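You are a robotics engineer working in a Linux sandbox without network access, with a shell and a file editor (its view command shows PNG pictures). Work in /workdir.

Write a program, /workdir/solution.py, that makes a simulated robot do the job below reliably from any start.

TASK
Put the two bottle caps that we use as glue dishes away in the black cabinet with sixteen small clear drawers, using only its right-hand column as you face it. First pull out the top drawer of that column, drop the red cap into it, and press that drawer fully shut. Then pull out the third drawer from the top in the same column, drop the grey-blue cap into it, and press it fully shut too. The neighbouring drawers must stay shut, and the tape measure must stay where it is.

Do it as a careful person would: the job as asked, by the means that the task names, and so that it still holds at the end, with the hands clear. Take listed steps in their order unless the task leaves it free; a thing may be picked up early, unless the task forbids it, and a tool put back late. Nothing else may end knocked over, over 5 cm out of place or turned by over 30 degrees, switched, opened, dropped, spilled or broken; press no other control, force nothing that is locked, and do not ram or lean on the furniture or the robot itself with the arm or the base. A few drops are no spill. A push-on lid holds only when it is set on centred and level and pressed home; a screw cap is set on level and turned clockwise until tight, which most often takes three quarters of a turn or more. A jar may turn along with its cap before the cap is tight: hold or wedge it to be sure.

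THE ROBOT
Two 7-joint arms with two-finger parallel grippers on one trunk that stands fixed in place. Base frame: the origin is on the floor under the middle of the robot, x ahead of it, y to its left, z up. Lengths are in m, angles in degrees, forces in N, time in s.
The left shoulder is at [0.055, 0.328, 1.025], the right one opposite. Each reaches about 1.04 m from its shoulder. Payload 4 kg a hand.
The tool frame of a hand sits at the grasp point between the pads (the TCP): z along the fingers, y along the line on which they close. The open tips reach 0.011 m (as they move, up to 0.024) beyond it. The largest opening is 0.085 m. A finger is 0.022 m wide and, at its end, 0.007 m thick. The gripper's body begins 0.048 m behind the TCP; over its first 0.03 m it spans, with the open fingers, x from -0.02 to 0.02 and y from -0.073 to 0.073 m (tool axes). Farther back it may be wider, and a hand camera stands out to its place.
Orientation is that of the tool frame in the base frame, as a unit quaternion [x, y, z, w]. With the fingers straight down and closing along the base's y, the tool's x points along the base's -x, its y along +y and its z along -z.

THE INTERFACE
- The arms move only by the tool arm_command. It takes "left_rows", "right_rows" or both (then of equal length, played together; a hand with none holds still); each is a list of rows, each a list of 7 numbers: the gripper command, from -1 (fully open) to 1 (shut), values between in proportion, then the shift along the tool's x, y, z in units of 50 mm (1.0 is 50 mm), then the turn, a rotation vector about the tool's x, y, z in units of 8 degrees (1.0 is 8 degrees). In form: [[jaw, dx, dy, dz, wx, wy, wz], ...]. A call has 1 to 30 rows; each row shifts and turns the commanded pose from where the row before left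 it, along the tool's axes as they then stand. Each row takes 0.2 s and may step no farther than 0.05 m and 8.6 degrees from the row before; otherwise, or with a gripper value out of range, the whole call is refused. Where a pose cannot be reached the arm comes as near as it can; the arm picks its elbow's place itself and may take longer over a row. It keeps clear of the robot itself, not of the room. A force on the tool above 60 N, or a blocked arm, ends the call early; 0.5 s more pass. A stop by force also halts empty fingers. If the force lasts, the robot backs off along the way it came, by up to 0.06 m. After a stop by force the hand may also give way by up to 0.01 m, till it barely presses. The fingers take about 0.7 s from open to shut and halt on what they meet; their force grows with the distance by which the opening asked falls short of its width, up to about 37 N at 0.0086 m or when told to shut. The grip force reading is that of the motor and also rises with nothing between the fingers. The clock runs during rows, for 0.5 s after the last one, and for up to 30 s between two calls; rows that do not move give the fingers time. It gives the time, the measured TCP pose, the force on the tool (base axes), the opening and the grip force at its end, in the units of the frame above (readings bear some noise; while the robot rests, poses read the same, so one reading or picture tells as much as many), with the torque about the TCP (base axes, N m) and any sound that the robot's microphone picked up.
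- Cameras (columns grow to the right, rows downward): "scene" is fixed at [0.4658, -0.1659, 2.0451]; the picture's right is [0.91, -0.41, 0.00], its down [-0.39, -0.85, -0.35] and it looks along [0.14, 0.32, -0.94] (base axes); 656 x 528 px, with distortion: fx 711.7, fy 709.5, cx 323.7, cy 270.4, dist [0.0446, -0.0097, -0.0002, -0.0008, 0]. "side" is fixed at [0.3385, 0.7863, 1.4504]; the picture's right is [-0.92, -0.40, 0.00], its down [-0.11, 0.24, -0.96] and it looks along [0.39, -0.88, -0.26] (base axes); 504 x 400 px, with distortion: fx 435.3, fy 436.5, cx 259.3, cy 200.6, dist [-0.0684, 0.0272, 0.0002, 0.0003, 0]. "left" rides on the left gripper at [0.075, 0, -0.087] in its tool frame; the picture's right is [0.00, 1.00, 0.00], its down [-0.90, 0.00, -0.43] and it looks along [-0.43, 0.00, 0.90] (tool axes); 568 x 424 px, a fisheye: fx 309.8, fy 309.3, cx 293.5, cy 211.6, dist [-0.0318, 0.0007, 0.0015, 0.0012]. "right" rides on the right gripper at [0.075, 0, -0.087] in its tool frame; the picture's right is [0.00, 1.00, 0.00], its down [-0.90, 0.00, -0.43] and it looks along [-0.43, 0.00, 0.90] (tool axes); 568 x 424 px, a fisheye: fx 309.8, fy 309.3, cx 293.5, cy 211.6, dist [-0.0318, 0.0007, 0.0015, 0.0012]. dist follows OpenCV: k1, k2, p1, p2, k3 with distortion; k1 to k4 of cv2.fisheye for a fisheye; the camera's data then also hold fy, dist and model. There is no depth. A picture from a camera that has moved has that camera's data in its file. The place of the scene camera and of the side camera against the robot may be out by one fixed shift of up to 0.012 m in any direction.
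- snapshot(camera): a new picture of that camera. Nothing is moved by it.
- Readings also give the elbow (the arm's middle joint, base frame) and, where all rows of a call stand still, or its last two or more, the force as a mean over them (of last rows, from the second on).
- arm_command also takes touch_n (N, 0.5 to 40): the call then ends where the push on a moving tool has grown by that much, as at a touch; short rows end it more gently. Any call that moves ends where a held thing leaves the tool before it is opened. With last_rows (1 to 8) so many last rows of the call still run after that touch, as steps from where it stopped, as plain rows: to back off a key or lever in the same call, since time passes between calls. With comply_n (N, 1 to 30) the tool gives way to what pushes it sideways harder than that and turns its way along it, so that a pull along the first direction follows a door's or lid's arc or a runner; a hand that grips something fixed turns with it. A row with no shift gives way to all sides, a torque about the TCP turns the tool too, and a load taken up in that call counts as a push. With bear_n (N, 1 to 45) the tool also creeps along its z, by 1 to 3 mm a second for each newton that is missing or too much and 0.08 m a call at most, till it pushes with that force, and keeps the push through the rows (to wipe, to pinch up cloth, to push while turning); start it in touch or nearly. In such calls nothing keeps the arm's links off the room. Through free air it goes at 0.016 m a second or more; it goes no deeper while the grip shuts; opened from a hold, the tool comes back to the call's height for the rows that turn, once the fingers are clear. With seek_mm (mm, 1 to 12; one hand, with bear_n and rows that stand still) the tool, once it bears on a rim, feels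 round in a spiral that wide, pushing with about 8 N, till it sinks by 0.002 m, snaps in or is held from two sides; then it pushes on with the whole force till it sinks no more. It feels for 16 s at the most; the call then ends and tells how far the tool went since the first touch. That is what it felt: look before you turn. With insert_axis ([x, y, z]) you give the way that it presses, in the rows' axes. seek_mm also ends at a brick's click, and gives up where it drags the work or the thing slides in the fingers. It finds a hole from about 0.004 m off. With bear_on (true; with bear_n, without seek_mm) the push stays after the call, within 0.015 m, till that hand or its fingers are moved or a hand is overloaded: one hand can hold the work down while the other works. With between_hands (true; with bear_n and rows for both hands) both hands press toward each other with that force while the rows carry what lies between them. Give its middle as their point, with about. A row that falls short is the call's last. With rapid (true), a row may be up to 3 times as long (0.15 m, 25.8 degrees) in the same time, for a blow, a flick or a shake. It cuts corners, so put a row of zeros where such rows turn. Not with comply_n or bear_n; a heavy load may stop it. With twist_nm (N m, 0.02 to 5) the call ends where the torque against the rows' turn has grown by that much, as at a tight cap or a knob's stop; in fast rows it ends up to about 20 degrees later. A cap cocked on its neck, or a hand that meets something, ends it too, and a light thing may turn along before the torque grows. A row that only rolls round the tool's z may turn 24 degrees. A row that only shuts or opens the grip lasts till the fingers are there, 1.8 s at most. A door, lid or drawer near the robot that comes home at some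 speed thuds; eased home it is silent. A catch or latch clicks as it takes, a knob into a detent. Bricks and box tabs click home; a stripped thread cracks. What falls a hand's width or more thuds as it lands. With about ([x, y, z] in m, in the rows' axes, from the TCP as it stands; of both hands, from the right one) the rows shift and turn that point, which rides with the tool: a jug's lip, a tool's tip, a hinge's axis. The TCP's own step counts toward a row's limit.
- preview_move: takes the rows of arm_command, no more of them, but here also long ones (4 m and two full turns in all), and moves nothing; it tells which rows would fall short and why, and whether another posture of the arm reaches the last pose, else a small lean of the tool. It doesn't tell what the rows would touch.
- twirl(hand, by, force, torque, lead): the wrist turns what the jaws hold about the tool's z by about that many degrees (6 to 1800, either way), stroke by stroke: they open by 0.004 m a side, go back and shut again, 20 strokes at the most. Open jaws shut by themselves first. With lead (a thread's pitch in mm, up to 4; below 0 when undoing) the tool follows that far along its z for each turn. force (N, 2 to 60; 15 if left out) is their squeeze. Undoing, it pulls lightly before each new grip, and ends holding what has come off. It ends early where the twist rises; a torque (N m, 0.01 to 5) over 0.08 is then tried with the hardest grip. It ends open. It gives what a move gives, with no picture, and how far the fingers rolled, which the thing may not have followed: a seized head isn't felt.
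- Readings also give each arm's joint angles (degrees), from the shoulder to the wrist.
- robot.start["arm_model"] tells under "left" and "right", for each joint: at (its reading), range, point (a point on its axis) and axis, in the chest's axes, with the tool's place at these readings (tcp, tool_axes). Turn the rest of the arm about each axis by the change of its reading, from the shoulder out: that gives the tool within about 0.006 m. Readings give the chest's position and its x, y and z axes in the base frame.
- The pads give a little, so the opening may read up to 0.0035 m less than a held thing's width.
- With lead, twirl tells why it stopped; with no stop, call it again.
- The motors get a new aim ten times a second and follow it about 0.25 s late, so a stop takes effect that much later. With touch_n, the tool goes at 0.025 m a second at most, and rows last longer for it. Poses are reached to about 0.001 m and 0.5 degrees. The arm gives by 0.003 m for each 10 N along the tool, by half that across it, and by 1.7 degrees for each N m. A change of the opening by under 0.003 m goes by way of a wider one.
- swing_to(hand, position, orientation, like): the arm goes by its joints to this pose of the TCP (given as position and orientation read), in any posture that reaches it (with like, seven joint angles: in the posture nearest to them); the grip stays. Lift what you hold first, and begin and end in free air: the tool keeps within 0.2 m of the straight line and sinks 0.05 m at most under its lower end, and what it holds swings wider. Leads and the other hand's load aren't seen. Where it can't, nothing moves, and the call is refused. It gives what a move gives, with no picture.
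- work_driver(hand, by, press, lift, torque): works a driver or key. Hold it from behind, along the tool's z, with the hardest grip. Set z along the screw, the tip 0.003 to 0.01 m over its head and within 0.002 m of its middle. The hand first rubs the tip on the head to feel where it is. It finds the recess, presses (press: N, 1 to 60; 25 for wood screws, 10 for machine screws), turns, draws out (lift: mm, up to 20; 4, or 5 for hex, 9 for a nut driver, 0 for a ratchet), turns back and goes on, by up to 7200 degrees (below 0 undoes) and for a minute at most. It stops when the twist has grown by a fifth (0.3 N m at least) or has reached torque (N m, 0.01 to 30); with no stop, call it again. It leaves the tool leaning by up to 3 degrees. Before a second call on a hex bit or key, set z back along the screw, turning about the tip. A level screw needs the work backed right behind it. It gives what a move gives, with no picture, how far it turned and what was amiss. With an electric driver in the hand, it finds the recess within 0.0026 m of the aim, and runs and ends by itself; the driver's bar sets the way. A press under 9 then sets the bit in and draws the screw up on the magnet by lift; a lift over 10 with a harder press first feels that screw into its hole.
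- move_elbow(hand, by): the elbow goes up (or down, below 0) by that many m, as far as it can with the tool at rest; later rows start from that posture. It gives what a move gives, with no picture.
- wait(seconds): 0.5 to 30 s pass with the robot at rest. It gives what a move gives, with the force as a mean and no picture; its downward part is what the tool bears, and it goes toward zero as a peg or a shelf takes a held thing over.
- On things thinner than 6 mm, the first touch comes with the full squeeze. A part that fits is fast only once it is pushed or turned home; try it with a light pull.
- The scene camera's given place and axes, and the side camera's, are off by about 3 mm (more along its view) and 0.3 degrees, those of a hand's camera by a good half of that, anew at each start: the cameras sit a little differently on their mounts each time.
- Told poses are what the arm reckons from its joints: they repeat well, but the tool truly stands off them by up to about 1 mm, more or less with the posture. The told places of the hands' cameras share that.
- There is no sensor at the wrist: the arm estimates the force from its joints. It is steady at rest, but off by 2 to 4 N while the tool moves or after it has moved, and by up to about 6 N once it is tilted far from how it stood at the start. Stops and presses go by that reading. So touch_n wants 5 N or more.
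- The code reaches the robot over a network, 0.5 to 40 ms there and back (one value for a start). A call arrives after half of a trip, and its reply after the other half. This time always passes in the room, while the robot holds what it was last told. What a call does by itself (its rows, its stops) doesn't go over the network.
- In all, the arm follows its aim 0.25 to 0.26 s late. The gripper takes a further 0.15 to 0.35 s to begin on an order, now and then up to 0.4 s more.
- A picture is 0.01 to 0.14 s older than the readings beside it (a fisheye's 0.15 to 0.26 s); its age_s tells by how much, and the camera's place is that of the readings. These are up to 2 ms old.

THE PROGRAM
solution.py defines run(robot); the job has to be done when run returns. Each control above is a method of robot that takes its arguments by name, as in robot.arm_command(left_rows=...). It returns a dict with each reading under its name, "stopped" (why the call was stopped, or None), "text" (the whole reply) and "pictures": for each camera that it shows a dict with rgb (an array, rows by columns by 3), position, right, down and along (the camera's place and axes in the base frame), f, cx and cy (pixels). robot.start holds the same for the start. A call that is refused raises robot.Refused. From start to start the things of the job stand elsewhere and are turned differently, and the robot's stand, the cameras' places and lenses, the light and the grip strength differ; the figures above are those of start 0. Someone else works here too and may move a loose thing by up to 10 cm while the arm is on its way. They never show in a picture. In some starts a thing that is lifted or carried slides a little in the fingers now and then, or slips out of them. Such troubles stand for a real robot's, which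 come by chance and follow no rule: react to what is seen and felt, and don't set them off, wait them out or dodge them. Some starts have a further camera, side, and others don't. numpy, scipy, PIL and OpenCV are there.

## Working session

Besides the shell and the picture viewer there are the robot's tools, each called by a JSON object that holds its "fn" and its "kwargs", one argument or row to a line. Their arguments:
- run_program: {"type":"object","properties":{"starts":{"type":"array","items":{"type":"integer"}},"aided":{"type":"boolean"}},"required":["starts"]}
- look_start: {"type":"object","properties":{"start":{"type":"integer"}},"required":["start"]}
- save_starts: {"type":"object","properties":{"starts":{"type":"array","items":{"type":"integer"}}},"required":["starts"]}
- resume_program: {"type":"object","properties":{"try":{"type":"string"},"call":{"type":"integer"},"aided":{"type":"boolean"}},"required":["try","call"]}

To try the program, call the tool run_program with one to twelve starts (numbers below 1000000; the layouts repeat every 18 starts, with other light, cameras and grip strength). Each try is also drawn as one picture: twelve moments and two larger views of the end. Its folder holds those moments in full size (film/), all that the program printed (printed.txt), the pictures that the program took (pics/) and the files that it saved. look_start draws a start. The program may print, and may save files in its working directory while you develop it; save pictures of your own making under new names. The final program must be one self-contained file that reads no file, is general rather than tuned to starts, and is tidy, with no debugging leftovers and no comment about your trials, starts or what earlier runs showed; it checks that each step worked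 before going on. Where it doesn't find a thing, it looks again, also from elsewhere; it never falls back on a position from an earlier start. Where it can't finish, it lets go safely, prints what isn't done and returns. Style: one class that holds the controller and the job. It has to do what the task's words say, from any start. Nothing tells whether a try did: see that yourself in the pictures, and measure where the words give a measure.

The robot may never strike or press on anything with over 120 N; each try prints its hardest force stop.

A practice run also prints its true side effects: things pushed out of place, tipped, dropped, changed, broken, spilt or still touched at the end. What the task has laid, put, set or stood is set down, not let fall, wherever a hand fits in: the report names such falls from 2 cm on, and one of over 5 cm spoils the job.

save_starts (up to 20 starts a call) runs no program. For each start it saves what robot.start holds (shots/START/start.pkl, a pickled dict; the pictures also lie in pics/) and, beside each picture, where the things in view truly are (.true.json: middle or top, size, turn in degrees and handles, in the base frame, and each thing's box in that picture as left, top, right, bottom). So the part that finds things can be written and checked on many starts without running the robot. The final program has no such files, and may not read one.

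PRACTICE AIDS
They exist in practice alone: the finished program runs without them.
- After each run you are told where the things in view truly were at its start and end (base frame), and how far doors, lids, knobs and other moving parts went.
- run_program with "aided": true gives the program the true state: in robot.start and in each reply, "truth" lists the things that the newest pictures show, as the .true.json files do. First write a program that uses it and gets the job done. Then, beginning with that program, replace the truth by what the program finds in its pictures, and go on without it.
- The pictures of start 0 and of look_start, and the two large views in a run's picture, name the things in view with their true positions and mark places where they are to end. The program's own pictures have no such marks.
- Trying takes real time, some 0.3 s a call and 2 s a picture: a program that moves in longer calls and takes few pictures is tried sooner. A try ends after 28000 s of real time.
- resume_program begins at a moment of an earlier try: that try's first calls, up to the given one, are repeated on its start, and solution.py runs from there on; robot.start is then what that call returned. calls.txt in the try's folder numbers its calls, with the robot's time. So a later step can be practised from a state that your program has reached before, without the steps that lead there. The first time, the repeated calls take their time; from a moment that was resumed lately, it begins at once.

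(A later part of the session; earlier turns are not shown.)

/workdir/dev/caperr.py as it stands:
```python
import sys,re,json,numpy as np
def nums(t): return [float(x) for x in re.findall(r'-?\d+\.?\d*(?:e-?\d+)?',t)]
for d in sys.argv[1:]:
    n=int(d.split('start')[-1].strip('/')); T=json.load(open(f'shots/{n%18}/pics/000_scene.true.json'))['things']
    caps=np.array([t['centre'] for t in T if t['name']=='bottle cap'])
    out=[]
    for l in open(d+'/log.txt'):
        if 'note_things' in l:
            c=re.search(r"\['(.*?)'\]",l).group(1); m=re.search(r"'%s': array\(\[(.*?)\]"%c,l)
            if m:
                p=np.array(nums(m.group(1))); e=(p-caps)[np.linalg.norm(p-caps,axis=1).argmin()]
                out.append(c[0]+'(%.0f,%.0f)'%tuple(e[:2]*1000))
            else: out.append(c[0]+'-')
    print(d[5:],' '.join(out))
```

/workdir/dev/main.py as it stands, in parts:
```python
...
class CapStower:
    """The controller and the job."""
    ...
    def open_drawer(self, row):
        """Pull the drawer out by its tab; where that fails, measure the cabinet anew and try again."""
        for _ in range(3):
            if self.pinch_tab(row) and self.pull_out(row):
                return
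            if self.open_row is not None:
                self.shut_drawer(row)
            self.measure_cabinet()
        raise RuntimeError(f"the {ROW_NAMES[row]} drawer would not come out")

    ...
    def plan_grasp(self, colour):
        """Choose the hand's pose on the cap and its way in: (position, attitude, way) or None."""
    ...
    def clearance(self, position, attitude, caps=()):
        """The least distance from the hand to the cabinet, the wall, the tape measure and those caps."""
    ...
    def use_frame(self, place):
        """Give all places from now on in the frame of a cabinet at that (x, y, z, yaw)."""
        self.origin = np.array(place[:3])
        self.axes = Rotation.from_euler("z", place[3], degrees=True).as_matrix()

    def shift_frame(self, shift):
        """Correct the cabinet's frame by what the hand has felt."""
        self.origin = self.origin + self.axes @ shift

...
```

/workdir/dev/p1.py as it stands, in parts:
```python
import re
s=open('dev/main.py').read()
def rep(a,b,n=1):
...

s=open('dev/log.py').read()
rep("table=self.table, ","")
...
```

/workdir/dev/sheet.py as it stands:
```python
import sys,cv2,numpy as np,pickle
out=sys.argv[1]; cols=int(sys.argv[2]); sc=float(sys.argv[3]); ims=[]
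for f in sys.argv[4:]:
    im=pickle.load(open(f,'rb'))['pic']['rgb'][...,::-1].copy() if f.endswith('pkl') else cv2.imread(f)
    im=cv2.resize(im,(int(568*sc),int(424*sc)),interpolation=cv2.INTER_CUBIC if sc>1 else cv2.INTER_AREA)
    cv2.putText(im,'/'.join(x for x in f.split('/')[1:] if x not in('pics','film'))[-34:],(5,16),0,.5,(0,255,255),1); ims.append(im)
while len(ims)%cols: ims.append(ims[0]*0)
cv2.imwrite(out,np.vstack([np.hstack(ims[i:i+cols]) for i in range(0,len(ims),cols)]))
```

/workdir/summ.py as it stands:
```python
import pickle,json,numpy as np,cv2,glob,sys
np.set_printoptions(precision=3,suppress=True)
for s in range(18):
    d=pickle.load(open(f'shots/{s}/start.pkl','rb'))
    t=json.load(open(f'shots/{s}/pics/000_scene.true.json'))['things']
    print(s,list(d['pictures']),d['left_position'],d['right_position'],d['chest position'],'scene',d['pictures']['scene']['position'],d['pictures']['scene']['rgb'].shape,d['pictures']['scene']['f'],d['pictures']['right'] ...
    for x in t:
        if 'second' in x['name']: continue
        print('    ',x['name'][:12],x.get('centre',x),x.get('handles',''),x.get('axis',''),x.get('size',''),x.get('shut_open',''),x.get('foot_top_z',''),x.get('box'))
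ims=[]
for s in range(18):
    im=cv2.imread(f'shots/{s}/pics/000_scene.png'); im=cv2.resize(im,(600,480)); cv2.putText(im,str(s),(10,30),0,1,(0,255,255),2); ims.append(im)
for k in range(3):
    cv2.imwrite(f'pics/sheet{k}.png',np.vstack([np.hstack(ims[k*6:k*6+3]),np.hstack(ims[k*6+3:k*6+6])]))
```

```bash
cd /workdir; cat > dev/cover.py <<'E'
import sys,pickle,json,numpy as np,time
sys.path.insert(0,'dev'); import main
from multiprocessing import Pool
class R: pass
def job(a):
    n,row,x,y,tape=a
    r=R(); r.start=pickle.load(open(f'shots/{n}/start.pkl','rb')) if n not in C else C[n]; C[n]=r.start
    T=json.load(open(f'shots/{n}/pics/000_scene.true.json'))['things']
    h=[t for t in T if t['name'].startswith('top right')][0]['handles'][0]
    c=main.CapStower(r); c.use_frame(np.append(np.array(h)+(0.011,0,0),0)); c.open_row=row; c.tape=np.array(tape)
    c.caps={'red':np.array([x,y,main.TABLE+.006])}
    if x>-0.016 and y>-0.071: return '  #'
    if np.hypot(x-tape[0],y-tape[1])<0.045: return '  T'
    g=c.plan_grasp('red')
    return '  .' if g is None else '%3d'%min(99,c.clearance(g[0],g[1])*1000)
C={}
if __name__=='__main__':
    xs=np.arange(0.06,-0.28,-0.03); ys=np.arange(0.12,-0.44,-0.03)
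    with Pool() as p:
        for n,tape in ((0,(0.047,-0.2,0)),(13,(0.015,-0.2,0))):
            res={row:np.array(p.map(job,[(n,row,x,y,tape) for x in xs for y in ys])).reshape(len(xs),-1) for row in (0,2,None)}
            print('layout',n,'rows 0 | 2 | none; y',ys[0],'..',round(ys[-1],2))
            for i,x in enumerate(xs): print('%5.2f'%x,'|'.join(''.join(res[row][i][:(19 if row==0 else 11)]) for row in res))
E
nproc; time python3 dev/cover.py
```

```text
2
layout 0 rows 0 | 2 | none; y 0.12 .. -0.42
 0.06   #  #  #  #  #  #  #  .  .  .  T  T  T  .  .  .  .  .  .|  #  #  #  #  #  #  #  .  .  .  T|  #  #  #  #  #  #  #  .  .  .  T
 0.03   #  #  #  #  #  #  #  .  .  .  T  T  T  .  .  .  .  .  .|  #  #  #  #  #  #  #  .  .  .  T|  #  #  #  #  #  #  #  .  .  .  T
 0.00   #  #  #  #  #  #  #  4 13  2  .  1  .  5 14  .  .  .  .|  #  #  #  #  #  #  #  .  8  2  .|  #  #  #  #  #  #  #  4 13  2  .
-0.03  12 14 15 16 16 15 23 28 25 29 22 28 27 23 46 54 72  .  .|  .  .  .  .  .  .  .  9 24 23 22| 12 14 15 16 16 15 23 23 25 29 22
-0.06  32 29 23 25 29 33 27 23 31 47 52 56 47 50 68 75 93 99  .|  .  .  .  .  .  . 10 13 25 36 52| 30 22 33 22 22 21 29 33 47 47 52
-0.09  25 35 37 40 47 35 41 24 34 69 77 84 77 81 97 99 99 99 99|  3  6  1  .  .  2 24 28 26 36 65| 31 34 34 35 35 38 46 58 77 77 77
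-0.12  22 23 40 45 33 38 44 29 43 62 95 99 99 99 99 99 99 99 99| 25 22 14 10 10 20 23 22 23 34 64| 62 64 64 65 65 67 75 83 99 99 99
-0.15  38 29 29 22 30 39 45 51 63 81 99 99 99 99 99 99 99 99 99| 27 23 22 22 24 31 22 22 35 49 72| 92 94 94 95 95 97 99 99 99 99 99
-0.18  59 48 50 52 59 67 72 76 87 99 99 99 99 99 99 99 99 99 99| 29 37 25 23 22 23 22 41 59 72 88| 99 99 99 99 99 99 99 99 99 99 99
-0.21  84 77 79 81 86 94 99 99 99 99 99 99 99 99 99 99 99 99 99| 51 48 42 36 37 40 45 58 82 94 99| 99 99 99 99 99 99 99 99 99 99 99
-0.24  99 99 99 99 99 99 99 99 99 99 99 99 99 99 99 99 99 99 99| 78 77 70 66 67 69 75 83 99 99 99| 99 99 99 99 99 99 99 99 99 99 99
-0.27  99 99 99 99 99 99 99 99 99 99 99 99 99 99 99 99 99 99 99| 99 99 98 96 97 99 99 99 99 99 99| 99 99 99 99 99 99 99 99 99 99 99
layout 13 rows 0 | 2 | none; y 0.12 .. -0.42
 0.06   #  #  #  #  #  #  #  .  1  .  .  .  .  . 21 24 44 69 69|  #  #  #  #  #  #  #  .  1  .  .|  #  #  #  #  #  #  #  .  1  .  .
 0.03   #  #  #  #  #  #  #  .  .  .  T  T  T  3 25 22 43 71 98|  #  #  #  #  #  #  #  .  .  .  T|  #  #  #  #  #  #  #  .  .  .  T
 0.00   #  #  #  #  #  #  #  5  .  .  T  T  T 19 28 23 47 76 99|  #  #  #  #  #  #  #  5  .  .  T|  #  #  #  #  #  #  #  5  .  .  T
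-0.03   3  7 11 14 16 15 22 23 19  3  1  . 11 24 22 25 53 82 99|  .  .  .  .  .  .  4  9 10  3  1|  3  7 11 14 16 15 23 23 19  3  1
-0.06  28 23 28 22 28 33 26 23 22 23 23 23 25 27 25 41 65 91 99|  .  .  .  .  .  5 17 19 22 23 23| 25 25 30 24 22 21 22 30 22 23 23
-0.09  25 25 31 37 47 35 40 30 32 48 49 46 43 46 50 62 81 99 99|  .  .  .  .  . 15 23 26 25 34 49| 22 26 31 34 35 38 45 58 53 48 49
-0.12  22 28 34 42 33 37 41 25 38 63 80 75 72 73 76 86 99 99 99| 15 20 11  9 10 20 21 25 27 34 64| 51 56 61 64 65 68 74 82 84 79 80
-0.15  33 22 24 29 30 39 43 45 57 75 99 99 99 99 99 99 99 99 99| 21 24 24 21 24 31 25 22 27 42 68| 81 86 92 94 95 98 99 99 99 99 99
-0.18  52 41 45 51 59 67 69 70 79 93 99 99 99 99 99 99 99 99 99| 26 32 21 23 21 23 27 40 48 61 80| 99 99 99 99 99 99 99 99 99 99 99
-0.21  74 70 75 80 88 95 97 95 99 99 99 99 99 99 99 99 99 99 99| 44 38 43 36 37 41 43 59 71 82 98| 99 99 99 99 99 99 99 99 99 99 99
-0.24  99 99 99 99 99 99 99 99 99 99 99 99 99 99 99 99 99 99 99| 68 68 70 66 68 71 72 82 95 99 99| 99 99 99 99 99 99 99 99 99 99 99
-0.27  99 99 99 99 99 99 99 99 99 99 99 99 99 99 99 99 99 99 99| 95 97 98 97 99 99 99 99 99 99 99| 99 99 99 99 99 99 99 99 99 99 99
real	1m22.934s
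user	2m41.577s
sys	0m0.153s
```

```bash
cd /workdir; cat > dev/patch.py <<'E'
class P:
    def __init__(s,f='dev/main.py'): s.f=f; s.t=open(f).read()
    def rep(s,a,b):
        assert s.t.count(a)==1,(a,s.t.count(a)); s.t=s.t.replace(a,b)
    def between(s,a,b,new):
        assert s.t.count(a)==1,(a,s.t.count(a)); i=s.t.index(a); j=s.t.index(b,i); s.t=s.t[:i]+new+s.t[j:]
    def save(s): open(s.f,'w').write(s.t); open('solution.py','w').write(open('dev/main.py').read()+open('dev/log.py').read())
E
python3 - <<'E'
import sys; sys.path.insert(0,'dev'); from patch import P
p=P()
p.rep('''        """Pull the drawer out by its tab; where that fails, measure the cabinet anew and try again."""
        for _ in range(3):
''','''        """Pull the drawer out by its tab; where that fails, look again and try a little to one side."""
        for aside in (0, 0.006, -0.006, 0):
            self.shift_frame((0, aside, 0))
''')
p.save()
E
python3 -c "import solution"
```

```text
(no output)
```

{"fn": "run_program", "kwargs": {
  "starts": [22,27,28,29,30,33,34,35]
}}

```text
start 22: the program ran to its end; ended at 129 s after 85 calls; force stops 0; side effects: none; picture: runs/006_start22/film.png
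truly, at the start (base frame, m): top right small parts cabinet drawer middle [0.752, 0.075, 1.128], slid to 0.0 (shut 0.0, open 0.125); bottle cap middle [0.55, -0.242, 0.886], turned -25.0 degrees; top right small parts cabinet drawer inside top [0.754, 0.075, 1.111], turned -90.0 degrees; third right small parts cabinet drawer middle [0.752, 0.075, 0.982], slid to 0.0 (shut 0.0, open 0.125); bottle cap middle [0.489, -0.082, 0.886], turned -158.0 degrees; second right small parts cabinet drawer middle [0.752, 0.075, 1.055], slid to 0.0 (shut 0.0, open 0.125); top left small parts cabinet drawer middle [0.752, 0.366, 1.128], slid to 0.0 (shut 0.0, open 0.125); top second small parts cabinet drawer middle [0.752, 0.269, 1.128], slid to 0.0 (shut 0.0, open 0.125); second left small parts cabinet drawer middle [0.752, 0.366, 1.055], slid to 0.0 (shut 0.0, open 0.125); second second small parts cabinet drawer middle [0.752, 0.269, 1.055], slid to 0.0 (shut 0.0, open 0.125); third left small parts cabinet drawer middle [0.752, 0.366, 0.982], slid to 0.0 (shut 0.0, open 0.125); third second small parts cabinet drawer middle [0.752, 0.269, 0.982], slid to 0.0 (shut 0.0, open 0.125); top third small parts cabinet drawer middle [0.752, 0.172, 1.128], slid to 0.0 (shut 0.0, open 0.125); second third small parts cabinet drawer middle [0.752, 0.172, 1.055], slid to 0.0 (shut 0.0, open 0.125); dust mask middle [0.567, 0.59, 0.832], turned -110.0 degrees; third third small parts cabinet drawer middle [0.752, 0.172, 0.982], slid to 0.0 (shut 0.0, open 0.125)
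truly, at the end (base frame, m): top right small parts cabinet drawer middle [0.752, 0.075, 1.128], slid to -0.0 (shut 0.0, open 0.125); bottle cap middle [0.709, 0.071, 1.117], turned -2.0 degrees; third right small parts cabinet drawer middle [0.752, 0.075, 0.982], slid to -0.0 (shut 0.0, open 0.125); bottle cap middle [0.724, 0.075, 0.971], turned -155.0 degrees; second right small parts cabinet drawer middle [0.752, 0.075, 1.055], slid to 0.0 (shut 0.0, open 0.125); top third small parts cabinet drawer middle [0.752, 0.172, 1.128], slid to 0.0 (shut 0.0, open 0.125); second third small parts cabinet drawer middle [0.752, 0.172, 1.055], slid to 0.0 (shut 0.0, open 0.125); top second small parts cabinet drawer middle [0.752, 0.269, 1.128], slid to 0.0 (shut 0.0, open 0.125); third third small parts cabinet drawer middle [0.752, 0.172, 0.982], slid to 0.0 (shut 0.0, open 0.125); second second small parts cabinet drawer middle [0.752, 0.269, 1.055], slid to 0.0 (shut 0.0, open 0.125); bottom right small parts cabinet drawer middle [0.752, 0.075, 0.909], slid to 0.0 (shut 0.0, open 0.125); bottom third small parts cabinet drawer middle [0.752, 0.172, 0.909], slid to 0.0 (shut 0.0, open 0.125); third second small parts cabinet drawer middle [0.752, 0.269, 0.982], slid to 0.0 (shut 0.0, open 0.125); top chest drawer middle [0.555, 0.04, 0.749], slid to 0.0 (shut 0.0, open 0.343); tape measure middle [0.727, -0.167, 0.913], turned -120.0 degrees
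truly, parts that move: top right small parts cabinet drawer slides from 0 (shut) to 125 (open) mm: 0 at the start, 0 to 119.5 on the way, -0 at the end; third right small parts cabinet drawer slides from 0 (shut) to 125 (open) mm: 0 at the start, 0 to 119.5 on the way, -0 at the end; second right small parts cabinet drawer slides from 0 (shut) to 125 (open) mm: 0 at the start, 0 to 0 on the way, 0 at the end; top left small parts cabinet drawer slides from 0 (shut) to 125 (open) mm: 0 at the start, 0 to 0 on the way, 0 at the end; top second small parts cabinet drawer slides from 0 (shut) to 125 (open) mm: 0 at the start, 0 to 0 on the way, 0 at the end; second left small parts cabinet drawer slides from 0 (shut) to 125 (open) mm: 0 at the start, 0 to 0 on the way, 0 at the end; second second small parts cabinet drawer slides from 0 (shut) to 125 (open) mm: 0 at the start, 0 to 0 on the way, 0 at the end; third left small parts cabinet drawer slides from 0 (shut) to 125 (open) mm: 0 at the start, 0 to 0 on the way, 0 at the end
The top drawer is out by 120 mm.
The red cap lies in the top drawer.
The top drawer is shut.
The third drawer is out by 119 mm.
The grey-blue cap lies in the third drawer.
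The third drawer is shut.
Done: both caps are in their drawers, and the drawers are shut.

start 27: the program ran to its end; ended at 136 s after 77 calls; force stops 0; side effects: none; picture: runs/006_start27/film.png
truly, at the start (base frame, m): top right small parts cabinet drawer middle [0.752, 0.075, 1.128], slid to 0.0 (shut 0.0, open 0.125); bottle cap middle [0.523, -0.159, 0.886], turned -178.0 degrees; top right small parts cabinet drawer inside top [0.754, 0.075, 1.111], turned -90.0 degrees; third right small parts cabinet drawer middle [0.752, 0.075, 0.982], slid to 0.0 (shut 0.0, open 0.125); bottle cap middle [0.525, -0.027, 0.886], turned -85.0 degrees; second right small parts cabinet drawer middle [0.752, 0.075, 1.055], slid to 0.0 (shut 0.0, open 0.125); top left small parts cabinet drawer middle [0.752, 0.366, 1.128], slid to 0.0 (shut 0.0, open 0.125); top second small parts cabinet drawer middle [0.752, 0.269, 1.128], slid to 0.0 (shut 0.0, open 0.125); second left small parts cabinet drawer middle [0.752, 0.366, 1.055], slid to 0.0 (shut 0.0, open 0.125); second second small parts cabinet drawer middle [0.752, 0.269, 1.055], slid to 0.0 (shut 0.0, open 0.125); third left small parts cabinet drawer middle [0.752, 0.366, 0.982], slid to 0.0 (shut 0.0, open 0.125); third second small parts cabinet drawer middle [0.752, 0.269, 0.982], slid to 0.0 (shut 0.0, open 0.125); top third small parts cabinet drawer middle [0.752, 0.172, 1.128], slid to 0.0 (shut 0.0, open 0.125); second third small parts cabinet drawer middle [0.752, 0.172, 1.055], slid to 0.0 (shut 0.0, open 0.125); dust mask middle [0.567, 0.59, 0.832], turned -110.0 degrees; third third small parts cabinet drawer middle [0.752, 0.172, 0.982], slid to 0.0 (shut 0.0, open 0.125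)
truly, at the end (base frame, m): top right small parts cabinet drawer middle [0.752, 0.075, 1.128], slid to -0.0 (shut 0.0, open 0.125); bottle cap middle [0.719, 0.072, 1.117], turned -167.0 degrees; top right small parts cabinet drawer inside top [0.754, 0.075, 1.111], turned -90.0 degrees; third right small parts cabinet drawer middle [0.752, 0.075, 0.982], slid to -0.0 (shut 0.0, open 0.125); bottle cap middle [0.727, 0.075, 0.971], turned -103.0 degrees; second right small parts cabinet drawer middle [0.752, 0.075, 1.055], slid to 0.0 (shut 0.0, open 0.125); top third small parts cabinet drawer middle [0.752, 0.172, 1.128], slid to 0.0 (shut 0.0, open 0.125); second third small parts cabinet drawer middle [0.752, 0.172, 1.055], slid to 0.0 (shut 0.0, open 0.125); top second small parts cabinet drawer middle [0.752, 0.269, 1.128], slid to 0.0 (shut 0.0, open 0.125); third third small parts cabinet drawer middle [0.752, 0.172, 0.982], slid to 0.0 (shut 0.0, open 0.125); tape measure middle [0.694, -0.12, 0.913], turned -120.0 degrees; second second small parts cabinet drawer middle [0.752, 0.269, 1.055], slid to 0.0 (shut 0.0, open 0.125); bottom right small parts cabinet drawer middle [0.752, 0.075, 0.909], slid to 0.0 (shut 0.0, open 0.125); bottom third small parts cabinet drawer middle [0.752, 0.172, 0.909], slid to 0.0 (shut 0.0, open 0.125); third second small parts cabinet drawer middle [0.752, 0.269, 0.982], slid to 0.0 (shut 0.0, open 0.125); top chest drawer middle [0.555, 0.04, 0.749], slid to 0.0 (shut 0.0, open 0.343)
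truly, parts that move: top right small parts cabinet drawer slides from 0 (shut) to 125 (open) mm: 0 at the start, 0 to 121.3 on the way, -0 at the end; third right small parts cabinet drawer slides from 0 (shut) to 125 (open) mm: 0 at the start, 0 to 119.7 on the way, -0 at the end; second right small parts cabinet drawer slides from 0 (shut) to 125 (open) mm: 0 at the start, 0 to 0 on the way, 0 at the end; top left small parts cabinet drawer slides from 0 (shut) to 125 (open) mm: 0 at the start, 0 to 0 on the way, 0 at the end; top second small parts cabinet drawer slides from 0 (shut) to 125 (open) mm: 0 at the start, 0 to 0 on the way, 0 at the end; second left small parts cabinet drawer slides from 0 (shut) to 125 (open) mm: 0 at the start, 0 to 0 on the way, 0 at the end; second second small parts cabinet drawer slides from 0 (shut) to 125 (open) mm: 0 at the start, 0 to 0 on the way, 0 at the end; third left small parts cabinet drawer slides from 0 (shut) to 125 (open) mm: 0 at the start, 0 to 0 on the way, 0 at the end
The top drawer is out by 121 mm.
The red cap lies in the top drawer.
The top drawer is shut.
The third drawer is out by 120 mm.
The grey-blue cap lies in the third drawer.
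The third drawer is shut.
Done: both caps are in their drawers, and the drawers are shut.

start 28: the program ran to its end; ended at 133 s after 77 calls; force stops 0; side effects: none; picture: runs/006_start28/film.png
truly, at the start (base frame, m): top right small parts cabinet drawer middle [0.652, 0.125, 1.128], slid to 0.0 (shut 0.0, open 0.125); bottle cap middle [0.465, -0.026, 0.886], turned -162.0 degrees; top right small parts cabinet drawer inside top [0.654, 0.125, 1.111], turned -90.0 degrees; third right small parts cabinet drawer middle [0.652, 0.125, 0.982], slid to 0.0 (shut 0.0, open 0.125); bottle cap middle [0.371, 0.003, 0.886], turned -162.0 degrees; third right small parts cabinet drawer inside top [0.654, 0.125, 0.965], turned -90.0 degrees; second right small parts cabinet drawer middle [0.652, 0.125, 1.055], slid to 0.0 (shut 0.0, open 0.125); top second small parts cabinet drawer middle [0.652, 0.319, 1.128], slid to 0.0 (shut 0.0, open 0.125); second second small parts cabinet drawer middle [0.652, 0.319, 1.055], slid to 0.0 (shut 0.0, open 0.125); top left small parts cabinet drawer middle [0.652, 0.416, 1.128], slid to 0.0 (shut 0.0, open 0.125); second left small parts cabinet drawer middle [0.652, 0.416, 1.055], slid to 0.0 (shut 0.0, open 0.125); top third small parts cabinet drawer middle [0.652, 0.222, 1.128], slid to 0.0 (shut 0.0, open 0.125); second third small parts cabinet drawer middle [0.652, 0.222, 1.055], slid to 0.0 (shut 0.0, open 0.125); third second small parts cabinet drawer middle [0.652, 0.319, 0.982], slid to 0.0 (shut 0.0, open 0.125); third left small parts cabinet drawer middle [0.652, 0.416, 0.982], slid to 0.0 (shut 0.0, open 0.125); third third small parts cabinet drawer middle [0.652, 0.222, 0.982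], slid to 0.0 (shut 0.0, open 0.125)
truly, at the end (base frame, m): top right small parts cabinet drawer middle [0.652, 0.125, 1.128], slid to -0.0 (shut 0.0, open 0.125); bottle cap middle [0.618, 0.123, 1.117], turned -153.0 degrees; third right small parts cabinet drawer middle [0.652, 0.125, 0.982], slid to -0.0 (shut 0.0, open 0.125); bottle cap middle [0.624, 0.12, 0.971], turned -155.0 degrees; second right small parts cabinet drawer middle [0.652, 0.125, 1.055], slid to 0.0 (shut 0.0, open 0.125); top third small parts cabinet drawer middle [0.652, 0.222, 1.128], slid to 0.0 (shut 0.0, open 0.125); second third small parts cabinet drawer middle [0.652, 0.222, 1.055], slid to 0.0 (shut 0.0, open 0.125); tape measure middle [0.563, -0.07, 0.913], turned -120.0 degrees; third third small parts cabinet drawer middle [0.652, 0.222, 0.982], slid to 0.0 (shut 0.0, open 0.125); top second small parts cabinet drawer middle [0.652, 0.319, 1.128], slid to 0.0 (shut 0.0, open 0.125); second second small parts cabinet drawer middle [0.652, 0.319, 1.055], slid to 0.0 (shut 0.0, open 0.125); bottom right small parts cabinet drawer middle [0.652, 0.125, 0.909], slid to 0.0 (shut 0.0, open 0.125); bottom third small parts cabinet drawer middle [0.652, 0.222, 0.909], slid to 0.0 (shut 0.0, open 0.125); third second small parts cabinet drawer middle [0.652, 0.319, 0.982], slid to 0.0 (shut 0.0, open 0.125); top chest drawer middle [0.455, 0.09, 0.749], slid to 0.0 (shut 0.0, open 0.343)
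truly, parts that move: top right small parts cabinet drawer slides from 0 (shut) to 125 (open) mm: 0 at the start, 0 to 119.3 on the way, -0 at the end; third right small parts cabinet drawer slides from 0 (shut) to 125 (open) mm: 0 at the start, 0 to 119.5 on the way, -0 at the end; second right small parts cabinet drawer slides from 0 (shut) to 125 (open) mm: 0 at the start, 0 to 0 on the way, 0 at the end; top second small parts cabinet drawer slides from 0 (shut) to 125 (open) mm: 0 at the start, 0 to 0 on the way, 0 at the end; second second small parts cabinet drawer slides from 0 (shut) to 125 (open) mm: 0 at the start, 0 to 0 on the way, 0 at the end; top left small parts cabinet drawer slides from 0 (shut) to 125 (open) mm: 0 at the start, 0 to 0 on the way, 0 at the end; second left small parts cabinet drawer slides from 0 (shut) to 125 (open) mm: 0 at the start, 0 to 0 on the way, 0 at the end; top third small parts cabinet drawer slides from 0 (shut) to 125 (open) mm: 0 at the start, 0 to 0 on the way, 0 at the end
The top drawer is out by 120 mm.
The red cap lies in the top drawer.
The top drawer is shut.
The third drawer is out by 119 mm.
The grey-blue cap lies in the third drawer.
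The third drawer is shut.
Done: both caps are in their drawers, and the drawers are shut.

start 29: the program ran to its end; ended at 155 s after 86 calls; force stops 0; side effects: none; picture: runs/006_start29/film.png
truly, at the start (base frame, m): top right small parts cabinet drawer middle [0.702, 0.225, 1.128], slid to 0.0 (shut 0.0, open 0.125); bottle cap middle [0.44, -0.079, 0.886], turned -57.0 degrees; top right small parts cabinet drawer inside top [0.704, 0.225, 1.111], turned -90.0 degrees; third right small parts cabinet drawer middle [0.702, 0.225, 0.982], slid to 0.0 (shut 0.0, open 0.125); bottle cap middle [0.464, -0.016, 0.886], turned -21.0 degrees; third right small parts cabinet drawer inside top [0.704, 0.225, 0.965], turned -90.0 degrees; second right small parts cabinet drawer middle [0.702, 0.225, 1.055], slid to 0.0 (shut 0.0, open 0.125); top third small parts cabinet drawer middle [0.702, 0.322, 1.128], slid to 0.0 (shut 0.0, open 0.125); second third small parts cabinet drawer middle [0.702, 0.322, 1.055], slid to 0.0 (shut 0.0, open 0.125); top second small parts cabinet drawer middle [0.702, 0.419, 1.128], slid to 0.0 (shut 0.0, open 0.125); second second small parts cabinet drawer middle [0.702, 0.419, 1.055], slid to 0.0 (shut 0.0, open 0.125); third third small parts cabinet drawer middle [0.702, 0.322, 0.982], slid to 0.0 (shut 0.0, open 0.125); third second small parts cabinet drawer middle [0.702, 0.419, 0.982], slid to 0.0 (shut 0.0, open 0.125); top left small parts cabinet drawer middle [0.702, 0.516, 1.128], slid to 0.0 (shut 0.0, open 0.125); second left small parts cabinet drawer middle [0.702, 0.516, 1.055], slid to 0.0 (shut 0.0, open 0.125); bottom third small parts cabinet drawer middle [0.702, 0.322, 0.909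], slid to 0.0 (shut 0.0, open 0.125)
truly, at the end (base frame, m): top right small parts cabinet drawer middle [0.702, 0.225, 1.128], slid to -0.0 (shut 0.0, open 0.125); bottle cap middle [0.674, 0.228, 1.117], turned -85.0 degrees; top right small parts cabinet drawer inside top [0.704, 0.225, 1.111], turned -90.0 degrees; third right small parts cabinet drawer middle [0.702, 0.225, 0.982], slid to -0.0 (shut 0.0, open 0.125); bottle cap middle [0.677, 0.224, 0.971], turned -18.0 degrees; second right small parts cabinet drawer middle [0.702, 0.225, 1.055], slid to 0.0 (shut 0.0, open 0.125); top third small parts cabinet drawer middle [0.702, 0.322, 1.128], slid to 0.0 (shut 0.0, open 0.125); second third small parts cabinet drawer middle [0.702, 0.322, 1.055], slid to 0.0 (shut 0.0, open 0.125); tape measure middle [0.62, 0.03, 0.913], turned -120.0 degrees; top second small parts cabinet drawer middle [0.702, 0.419, 1.128], slid to 0.0 (shut 0.0, open 0.125); third third small parts cabinet drawer middle [0.702, 0.322, 0.982], slid to 0.0 (shut 0.0, open 0.125); second second small parts cabinet drawer middle [0.702, 0.419, 1.055], slid to 0.0 (shut 0.0, open 0.125); bottom right small parts cabinet drawer middle [0.702, 0.225, 0.909], slid to 0.0 (shut 0.0, open 0.125); bottom third small parts cabinet drawer middle [0.702, 0.322, 0.909], slid to 0.0 (shut 0.0, open 0.125); third second small parts cabinet drawer middle [0.702, 0.419, 0.982], slid to 0.0 (shut 0.0, open 0.125); top chest drawer middle [0.505, 0.19, 0.749], slid to 0.0 (shut 0.0, open 0.343)
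truly, parts that move: top right small parts cabinet drawer slides from 0 (shut) to 125 (open) mm: 0 at the start, 0 to 118.8 on the way, -0 at the end; third right small parts cabinet drawer slides from 0 (shut) to 125 (open) mm: 0 at the start, 0 to 120.1 on the way, -0 at the end; second right small parts cabinet drawer slides from 0 (shut) to 125 (open) mm: 0 at the start, 0 to 0 on the way, 0 at the end; top third small parts cabinet drawer slides from 0 (shut) to 125 (open) mm: 0 at the start, 0 to 0 on the way, 0 at the end; second third small parts cabinet drawer slides from 0 (shut) to 125 (open) mm: 0 at the start, 0 to 0 on the way, 0 at the end; top second small parts cabinet drawer slides from 0 (shut) to 125 (open) mm: 0 at the start, 0 to 0 on the way, 0 at the end; second second small parts cabinet drawer slides from 0 (shut) to 125 (open) mm: 0 at the start, 0 to 0 on the way, 0 at the end; third third small parts cabinet drawer slides from 0 (shut) to 125 (open) mm: 0 at the start, 0 to 0 on the way, 0 at the end
The top drawer is out by 119 mm.
The red cap lies in the top drawer.
The top drawer is shut.
The third drawer is out by 120 mm.
The grey-blue cap lies in the third drawer.
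The third drawer is shut.
Done: both caps are in their drawers, and the drawers are shut.

start 30: the program ran to its end; ended at 136 s after 77 calls; force stops 0; side effects: none; picture: runs/006_start30/film.png
truly, at the start (base frame, m): top right small parts cabinet drawer middle [0.652, 0.175, 1.128], slid to 0.0 (shut 0.0, open 0.125); bottle cap middle [0.361, -0.006, 0.886], turned 143.0 degrees; top right small parts cabinet drawer inside top [0.654, 0.175, 1.111], turned -90.0 degrees; third right small parts cabinet drawer middle [0.652, 0.175, 0.982], slid to 0.0 (shut 0.0, open 0.125); bottle cap middle [0.413, 0.055, 0.886], turned -6.0 degrees; third right small parts cabinet drawer inside top [0.654, 0.175, 0.965], turned -90.0 degrees; second right small parts cabinet drawer middle [0.652, 0.175, 1.055], slid to 0.0 (shut 0.0, open 0.125); top second small parts cabinet drawer middle [0.652, 0.369, 1.128], slid to 0.0 (shut 0.0, open 0.125); top third small parts cabinet drawer middle [0.652, 0.272, 1.128], slid to 0.0 (shut 0.0, open 0.125); second second small parts cabinet drawer middle [0.652, 0.369, 1.055], slid to 0.0 (shut 0.0, open 0.125); second third small parts cabinet drawer middle [0.652, 0.272, 1.055], slid to 0.0 (shut 0.0, open 0.125); top left small parts cabinet drawer middle [0.652, 0.466, 1.128], slid to 0.0 (shut 0.0, open 0.125); second left small parts cabinet drawer middle [0.652, 0.466, 1.055], slid to 0.0 (shut 0.0, open 0.125); third second small parts cabinet drawer middle [0.652, 0.369, 0.982], slid to 0.0 (shut 0.0, open 0.125); third third small parts cabinet drawer middle [0.652, 0.272, 0.982], slid to 0.0 (shut 0.0, open 0.125); third left small parts cabinet drawer middle [0.652, 0.466, 0.982],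 slid to 0.0 (shut 0.0, open 0.125)
truly, at the end (base frame, m): top right small parts cabinet drawer middle [0.652, 0.175, 1.128], slid to -0.0 (shut 0.0, open 0.125); bottle cap middle [0.625, 0.175, 1.117], turned 154.0 degrees; top right small parts cabinet drawer inside top [0.654, 0.175, 1.111], turned -90.0 degrees; third right small parts cabinet drawer middle [0.652, 0.175, 0.982], slid to -0.0 (shut 0.0, open 0.125); bottle cap middle [0.623, 0.175, 0.971], turned -1.0 degrees; second right small parts cabinet drawer middle [0.652, 0.175, 1.055], slid to 0.0 (shut 0.0, open 0.125); top third small parts cabinet drawer middle [0.652, 0.272, 1.128], slid to 0.0 (shut 0.0, open 0.125); second third small parts cabinet drawer middle [0.652, 0.272, 1.055], slid to 0.0 (shut 0.0, open 0.125); top second small parts cabinet drawer middle [0.652, 0.369, 1.128], slid to 0.0 (shut 0.0, open 0.125); third third small parts cabinet drawer middle [0.652, 0.272, 0.982], slid to 0.0 (shut 0.0, open 0.125); second second small parts cabinet drawer middle [0.652, 0.369, 1.055], slid to 0.0 (shut 0.0, open 0.125); bottom right small parts cabinet drawer middle [0.652, 0.175, 0.909], slid to 0.0 (shut 0.0, open 0.125); bottom third small parts cabinet drawer middle [0.652, 0.272, 0.909], slid to 0.0 (shut 0.0, open 0.125); third second small parts cabinet drawer middle [0.652, 0.369, 0.982], slid to 0.0 (shut 0.0, open 0.125); top chest drawer middle [0.455, 0.14, 0.749], slid to 0.0 (shut 0.0, open 0.343)
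truly, parts that move: top right small parts cabinet drawer slides from 0 (shut) to 125 (open) mm: 0 at the start, 0 to 120.2 on the way, -0 at the end; third right small parts cabinet drawer slides from 0 (shut) to 125 (open) mm: 0 at the start, 0 to 118.3 on the way, -0 at the end; second right small parts cabinet drawer slides from 0 (shut) to 125 (open) mm: 0 at the start, 0 to 0 on the way, 0 at the end; top second small parts cabinet drawer slides from 0 (shut) to 125 (open) mm: 0 at the start, 0 to 0 on the way, 0 at the end; top third small parts cabinet drawer slides from 0 (shut) to 125 (open) mm: 0 at the start, 0 to 0 on the way, 0 at the end; second second small parts cabinet drawer slides from 0 (shut) to 125 (open) mm: 0 at the start, 0 to 0 on the way, 0 at the end; second third small parts cabinet drawer slides from 0 (shut) to 125 (open) mm: 0 at the start, 0 to 0 on the way, 0 at the end; top left small parts cabinet drawer slides from 0 (shut) to 125 (open) mm: 0 at the start, 0 to 0 on the way, 0 at the end
The top drawer is out by 119 mm.
The red cap lies in the top drawer.
The top drawer is shut.
The third drawer is out by 117 mm.
The grey-blue cap lies in the third drawer.
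The third drawer is shut.
Done: both caps are in their drawers, and the drawers are shut.

start 33: the program ran to its end; ended at 138 s after 77 calls; force stops 0; side effects: none; picture: runs/006_start33/film.png
truly, at the start (base frame, m): top right small parts cabinet drawer middle [0.702, 0.125, 1.128], slid to 0.0 (shut 0.0, open 0.125); bottle cap middle [0.512, -0.176, 0.886], turned 25.0 degrees; top right small parts cabinet drawer inside top [0.704, 0.125, 1.111], turned -90.0 degrees; third right small parts cabinet drawer middle [0.702, 0.125, 0.982], slid to 0.0 (shut 0.0, open 0.125); bottle cap middle [0.419, -0.095, 0.886], turned 113.0 degrees; second right small parts cabinet drawer middle [0.702, 0.125, 1.055], slid to 0.0 (shut 0.0, open 0.125); top second small parts cabinet drawer middle [0.702, 0.319, 1.128], slid to 0.0 (shut 0.0, open 0.125); second second small parts cabinet drawer middle [0.702, 0.319, 1.055], slid to 0.0 (shut 0.0, open 0.125); top left small parts cabinet drawer middle [0.702, 0.416, 1.128], slid to 0.0 (shut 0.0, open 0.125); second left small parts cabinet drawer middle [0.702, 0.416, 1.055], slid to 0.0 (shut 0.0, open 0.125); top third small parts cabinet drawer middle [0.702, 0.222, 1.128], slid to 0.0 (shut 0.0, open 0.125); second third small parts cabinet drawer middle [0.702, 0.222, 1.055], slid to 0.0 (shut 0.0, open 0.125); third second small parts cabinet drawer middle [0.702, 0.319, 0.982], slid to 0.0 (shut 0.0, open 0.125); third left small parts cabinet drawer middle [0.702, 0.416, 0.982], slid to 0.0 (shut 0.0, open 0.125); third third small parts cabinet drawer middle [0.702, 0.222, 0.982], slid to 0.0 (shut 0.0, open 0.125); bottom second small parts cabinet drawer middle [0.702, 0.319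, 0.909], slid to 0.0 (shut 0.0, open 0.125)
truly, at the end (base frame, m): top right small parts cabinet drawer middle [0.702, 0.125, 1.128], slid to -0.0 (shut 0.0, open 0.125); bottle cap middle [0.675, 0.125, 1.117], turned 38.0 degrees; top right small parts cabinet drawer inside top [0.704, 0.125, 1.111], turned -90.0 degrees; third right small parts cabinet drawer middle [0.702, 0.125, 0.982], slid to -0.0 (shut 0.0, open 0.125); bottle cap middle [0.675, 0.128, 0.971], turned 129.0 degrees; second right small parts cabinet drawer middle [0.702, 0.125, 1.055], slid to 0.0 (shut 0.0, open 0.125); top third small parts cabinet drawer middle [0.702, 0.222, 1.128], slid to 0.0 (shut 0.0, open 0.125); second third small parts cabinet drawer middle [0.702, 0.222, 1.055], slid to 0.0 (shut 0.0, open 0.125); top second small parts cabinet drawer middle [0.702, 0.319, 1.128], slid to 0.0 (shut 0.0, open 0.125); third third small parts cabinet drawer middle [0.702, 0.222, 0.982], slid to 0.0 (shut 0.0, open 0.125); second second small parts cabinet drawer middle [0.702, 0.319, 1.055], slid to 0.0 (shut 0.0, open 0.125); bottom right small parts cabinet drawer middle [0.702, 0.125, 0.909], slid to 0.0 (shut 0.0, open 0.125); bottom third small parts cabinet drawer middle [0.702, 0.222, 0.909], slid to 0.0 (shut 0.0, open 0.125); third second small parts cabinet drawer middle [0.702, 0.319, 0.982], slid to 0.0 (shut 0.0, open 0.125); top chest drawer middle [0.505, 0.09, 0.749], slid to 0.0 (shut 0.0, open 0.343); top left small parts cabinet drawer middle [0.702, 0.416, 1.128], slid to 0.0 (shut 0.0, open 0.125)
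truly, parts that move: top right small parts cabinet drawer slides from 0 (shut) to 125 (open) mm: 0 at the start, 0 to 118.4 on the way, -0 at the end; third right small parts cabinet drawer slides from 0 (shut) to 125 (open) mm: 0 at the start, 0 to 118.6 on the way, -0 at the end; second right small parts cabinet drawer slides from 0 (shut) to 125 (open) mm: 0 at the start, 0 to 0 on the way, 0 at the end; top second small parts cabinet drawer slides from 0 (shut) to 125 (open) mm: 0 at the start, 0 to 0 on the way, 0 at the end; second second small parts cabinet drawer slides from 0 (shut) to 125 (open) mm: 0 at the start, 0 to 0 on the way, 0 at the end; top left small parts cabinet drawer slides from 0 (shut) to 125 (open) mm: 0 at the start, 0 to 0 on the way, 0 at the end; second left small parts cabinet drawer slides from 0 (shut) to 125 (open) mm: 0 at the start, 0 to 0 on the way, 0 at the end; top third small parts cabinet drawer slides from 0 (shut) to 125 (open) mm: 0 at the start, 0 to 0 on the way, 0 at the end
The top drawer is out by 118 mm.
The red cap lies in the top drawer.
The top drawer is shut.
The third drawer is out by 119 mm.
The grey-blue cap lies in the third drawer.
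The third drawer is shut.
Done: both caps are in their drawers, and the drawers are shut.

start 34: the program ran to its end; ended at 173 s after 105 calls; force stops 0; side effects: none; picture: runs/006_start34/film.png
truly, at the start (base frame, m): top right small parts cabinet drawer middle [0.852, 0.175, 1.128], slid to 0.0 (shut 0.0, open 0.125); bottle cap middle [0.517, -0.004, 0.886], turned 77.0 degrees; third right small parts cabinet drawer middle [0.852, 0.175, 0.982], slid to 0.0 (shut 0.0, open 0.125); bottle cap middle [0.531, 0.09, 0.886], turned -80.0 degrees; second right small parts cabinet drawer middle [0.852, 0.175, 1.055], slid to 0.0 (shut 0.0, open 0.125)
truly, at the end (base frame, m): top right small parts cabinet drawer middle [0.852, 0.175, 1.128], slid to -0.0 (shut 0.0, open 0.125); bottle cap middle [0.823, 0.174, 1.117], turned 101.0 degrees; top right small parts cabinet drawer inside top [0.854, 0.175, 1.111], turned -90.0 degrees; third right small parts cabinet drawer middle [0.852, 0.175, 0.982], slid to -0.0 (shut 0.0, open 0.125); bottle cap middle [0.823, 0.174, 0.971], turned -88.0 degrees; second right small parts cabinet drawer middle [0.852, 0.175, 1.055], slid to 0.0 (shut 0.0, open 0.125); top third small parts cabinet drawer middle [0.852, 0.272, 1.128], slid to 0.0 (shut 0.0, open 0.125); second third small parts cabinet drawer middle [0.852, 0.272, 1.055], slid to 0.0 (shut 0.0, open 0.125); third third small parts cabinet drawer middle [0.852, 0.272, 0.982], slid to 0.0 (shut 0.0, open 0.125); top second small parts cabinet drawer middle [0.852, 0.369, 1.128], slid to 0.0 (shut 0.0, open 0.125); second second small parts cabinet drawer middle [0.852, 0.369, 1.055], slid to 0.0 (shut 0.0, open 0.125);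 tape measure middle [0.827, 0.025, 0.913], turned -120.0 degrees; bottom right small parts cabinet drawer middle [0.852, 0.175, 0.909], slid to 0.0 (shut 0.0, open 0.125); bottom third small parts cabinet drawer middle [0.852, 0.272, 0.909], slid to 0.0 (shut 0.0, open 0.125); third second small parts cabinet drawer middle [0.852, 0.369, 0.982], slid to 0.0 (shut 0.0, open 0.125); top chest drawer middle [0.655, 0.14, 0.749], slid to 0.0 (shut 0.0, open 0.343)
truly, parts that move: top right small parts cabinet drawer slides from 0 (shut) to 125 (open) mm: 0 at the start, 0 to 119.1 on the way, -0 at the end; third right small parts cabinet drawer slides from 0 (shut) to 125 (open) mm: 0 at the start, 0 to 119.4 on the way, -0 at the end; second right small parts cabinet drawer slides from 0 (shut) to 125 (open) mm: 0 at the start, 0 to 0 on the way, 0 at the end; top third small parts cabinet drawer slides from 0 (shut) to 125 (open) mm: 0 at the start, 0 to 0 on the way, 0 at the end; second third small parts cabinet drawer slides from 0 (shut) to 125 (open) mm: 0 at the start, 0 to 0 on the way, 0 at the end; third third small parts cabinet drawer slides from 0 (shut) to 125 (open) mm: 0 at the start, 0 to 0 on the way, 0 at the end; top second small parts cabinet drawer slides from 0 (shut) to 125 (open) mm: 0 at the start, 0 to 0 on the way, 0 at the end; second second small parts cabinet drawer slides from 0 (shut) to 125 (open) mm: 0 at the start, 0 to 0 on the way, 0 at the end
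The top drawer is out by 119 mm.
The red cap lies in the top drawer.
The top drawer is shut.
The third drawer is out by 119 mm.
The grey-blue cap lies in the third drawer.
The third drawer is shut.
Done: both caps are in their drawers, and the drawers are shut.

start 35: the program ran to its end; ended at 139 s after 82 calls; force stops 0; side effects: none; picture: runs/006_start35/film.png
truly, at the start (base frame, m): top right small parts cabinet drawer middle [0.652, 0.175, 1.128], slid to 0.0 (shut 0.0, open 0.125); bottle cap middle [0.39, -0.031, 0.886], turned -45.0 degrees; top right small parts cabinet drawer inside top [0.654, 0.175, 1.111], turned -90.0 degrees; third right small parts cabinet drawer middle [0.652, 0.175, 0.982], slid to 0.0 (shut 0.0, open 0.125); bottle cap middle [0.313, 0.104, 0.886], turned -153.0 degrees; third right small parts cabinet drawer inside top [0.654, 0.175, 0.965], turned -90.0 degrees; second right small parts cabinet drawer middle [0.652, 0.175, 1.055], slid to 0.0 (shut 0.0, open 0.125); top second small parts cabinet drawer middle [0.652, 0.369, 1.128], slid to 0.0 (shut 0.0, open 0.125); top third small parts cabinet drawer middle [0.652, 0.272, 1.128], slid to 0.0 (shut 0.0, open 0.125); second second small parts cabinet drawer middle [0.652, 0.369, 1.055], slid to 0.0 (shut 0.0, open 0.125); second third small parts cabinet drawer middle [0.652, 0.272, 1.055], slid to 0.0 (shut 0.0, open 0.125); top left small parts cabinet drawer middle [0.652, 0.466, 1.128], slid to 0.0 (shut 0.0, open 0.125); second left small parts cabinet drawer middle [0.652, 0.466, 1.055], slid to 0.0 (shut 0.0, open 0.125); third second small parts cabinet drawer middle [0.652, 0.369, 0.982], slid to 0.0 (shut 0.0, open 0.125);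 third third small parts cabinet drawer middle [0.652, 0.272, 0.982], slid to 0.0 (shut 0.0, open 0.125); third left small parts cabinet drawer middle [0.652, 0.466, 0.982], slid to 0.0 (shut 0.0, open 0.125)
truly, at the end (base frame, m): top right small parts cabinet drawer middle [0.652, 0.175, 1.128], slid to -0.0 (shut 0.0, open 0.125); bottle cap middle [0.633, 0.172, 1.117], turned -52.0 degrees; third right small parts cabinet drawer middle [0.652, 0.175, 0.982], slid to -0.0 (shut 0.0, open 0.125); bottle cap middle [0.625, 0.165, 0.971], turned -148.0 degrees; second right small parts cabinet drawer middle [0.652, 0.175, 1.055], slid to 0.0 (shut 0.0, open 0.125); top third small parts cabinet drawer middle [0.652, 0.272, 1.128], slid to 0.0 (shut 0.0, open 0.125); second third small parts cabinet drawer middle [0.652, 0.272, 1.055], slid to 0.0 (shut 0.0, open 0.125); third third small parts cabinet drawer middle [0.652, 0.272, 0.982], slid to 0.0 (shut 0.0, open 0.125); top second small parts cabinet drawer middle [0.652, 0.369, 1.128], slid to 0.0 (shut 0.0, open 0.125); second second small parts cabinet drawer middle [0.652, 0.369, 1.055], slid to 0.0 (shut 0.0, open 0.125); tape measure middle [0.627, 0.035, 0.913], turned -120.0 degrees; bottom right small parts cabinet drawer middle [0.652, 0.175, 0.909], slid to 0.0 (shut 0.0, open 0.125); bottom third small parts cabinet drawer middle [0.652, 0.272, 0.909], slid to 0.0 (shut 0.0, open 0.125); third second small parts cabinet drawer middle [0.652, 0.369, 0.982], slid to 0.0 (shut 0.0, open 0.125); top chest drawer middle [0.455, 0.14, 0.749], slid to 0.0 (shut 0.0, open 0.343)
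truly, parts that move: top right small parts cabinet drawer slides from 0 (shut) to 125 (open) mm: 0 at the start, 0 to 119.6 on the way, -0 at the end; third right small parts cabinet drawer slides from 0 (shut) to 125 (open) mm: 0 at the start, 0 to 118.9 on the way, -0 at the end; second right small parts cabinet drawer slides from 0 (shut) to 125 (open) mm: 0 at the start, 0 to 0 on the way, 0 at the end; top second small parts cabinet drawer slides from 0 (shut) to 125 (open) mm: 0 at the start, 0 to 0 on the way, 0 at the end; top third small parts cabinet drawer slides from 0 (shut) to 125 (open) mm: 0 at the start, 0 to 0 on the way, 0 at the end; second second small parts cabinet drawer slides from 0 (shut) to 125 (open) mm: 0 at the start, 0 to 0 on the way, 0 at the end; second third small parts cabinet drawer slides from 0 (shut) to 125 (open) mm: 0 at the start, 0 to 0 on the way, 0 at the end; top left small parts cabinet drawer slides from 0 (shut) to 125 (open) mm: 0 at the start, 0 to 0 on the way, 0 at the end
The top drawer is out by 120 mm.
The red cap lies in the top drawer.
The top drawer is shut.
The third drawer is out by 119 mm.
The grey-blue cap lies in the third drawer.
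The third drawer is shut.
Done: both caps are in their drawers, and the drawers are shut.
```

```bash
cd /workdir; python3 dev/summ.py runs/006_*; python3 dev/caperr.py runs/006_*
```

```text
006_start22 fit err [-5.3 -4.4 -0.6] yaw -0.0 m 0.98 elb [0.26 0.04 1.25] q4 27..119 F 5 err 1.9 room [98, 83, 89, 75] looks 13
      55.5 NOK mv [-0.078 0. 0.011] p18 y-0 {'touch_n': 6} err [ 0.7 0.6 16.7]eft the tool; the commanded pose is now the  
      55.5 empty
      56.2 empty
      57.4 empty
      57.4 lower_and_release [] -> False
006_start27 fit err [-0.6 -3.6  1.4] yaw -0.3 m 0.98 elb [0.38 0.17 1.24] q4 31..117 F 5 err 2.3 room [58, 36] looks 10
006_start28 fit err [ 0.9 -6.5 -5.2] yaw 0.3 m 0.98 elb [0.12 0.08 1.36] q4 50..132 F 5 err 2.1 room [48, 70] looks 10
006_start29 fit err [ 0.  -1.3 -2. ] yaw -0.1 m 0.97 elb [0.1  0.67 1.27] q4 49..137 F 7 err 4.5 room [22, 97] looks 15
      37.6 note_things ['red'] -> False ({'gre
      39.3 note_things ['red'] -> False ({'gre
      43.3 note_things ['red'] -> False ({'gre
      46.5 note_things ['red'] -> False ({'gre
      50.1 note_things ['red'] -> False ({'gre
006_start30 fit err [-1.6  0.  -1. ] yaw -0.0 m 0.97 elb [-0.01  0.12  1.38] q4 56..138 F 6 err 2.6 room [24, 38] looks 10
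006_start33 fit err [-4.7  1.8  0. ] yaw 0.1 m 0.97 elb [0.38 0.16 1.24] q4 38..128 F 6 err 3.1 room [65, 129] looks 10
006_start34 fit err [-0.1 -1.9 -1.4] yaw 0.3 m 0.97 elb [0.42 0.31 1.25] q4 24..114 F 7 err 2.8 room [36, 40, 43, 91] looks 18
      52.8 NOK mv [-0.098 -0.125 0.0715] p30 y-5 err [-37.2 -12.2 -47.3]the commanded pose is now the ['heard: thud']
      52.8 heard: thud']
      52.8 empty
      55.7 empty
      58.5 seen_in_drawer ['red', 0] -> False
      58.5 deliver ['red', 0] -> False
      74.4 NOK mv [-0.1784 -0.1553 -0.1493] p18 y5 err [ 0.6 -0.8 1.1]eft the tool; the commanded pose is now the  
      74.4 empty
      74.4 grasp_cap [] -> False ('origin', ar
006_start35 fit err [-1.3 -5.  -1.9] yaw -0.1 m 0.98 elb [0.1  0.08 1.36] q4 56..138 F 8 err 2.1 room [84, 105, 103] looks 12
006_start22 r(-2,-4) r(-1,-3) r(-42,-4) r(-73,-6) r(-74,-5) r(-72,-6) g(-4,-3) g(-2,-2) g(-3,-2)
006_start27 r(-1,-2) r(0,-4) r(-1,-2) g(3,-4) g(2,-2) g(2,-2)
006_start28 r(-3,-4) r(3,-3) r(2,-1) g(-6,-3) g(-2,1) g(-3,-1)
006_start29 r- r- r- r- r- r(6,2) r(-1,0) r(-2,1) g(-5,3) g(-2,2) g(-4,3)
006_start30 r(-2,3) r(-1,3) r(-2,2) g(-3,3) g(0,2) g(-2,3)
006_start33 r(-4,1) r(-1,2) r(-2,2) g(-1,1) g(-2,2) g(-2,2)
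006_start34 r(-2,-2) r(-1,-2) r(-2,-0) r(86,21) r(88,22) r(86,22) r(88,20) r(87,18) r(87,19) g(-2,-1) g(-1,0) g(-2,-0)
006_start35 r(-1,-1) r(-1,-1) r(72,10) r(75,10) r(72,11) g(-4,-2) g(-4,-0) g(-2,-0)
```

```bash
cd /workdir; ls runs/006_start29/*.pkl; python3 dev/sheet.py pics/a.png 3 0.8 runs/006_start29/0[3-9]*.pkl runs/006_start29/1[01]*.pkl
```

```text
runs/006_start29/01_find_cabinet.pkl
runs/006_start29/02_measure_cabinet.pkl
runs/006_start29/03_search_cap.pkl
runs/006_start29/04_search_cap.pkl
runs/006_start29/05_search_cap.pkl
runs/006_start29/06_search_cap.pkl
runs/006_start29/07_search_cap.pkl
runs/006_start29/08_search_cap.pkl
runs/006_start29/09_line_up.pkl
runs/006_start29/10_line_up.pkl
runs/006_start29/11_seen_in_drawer.pkl
runs/006_start29/12_search_cap.pkl
runs/006_start29/13_line_up.pkl
runs/006_start29/14_line_up.pkl
runs/006_start29/15_seen_in_drawer.pkl
```

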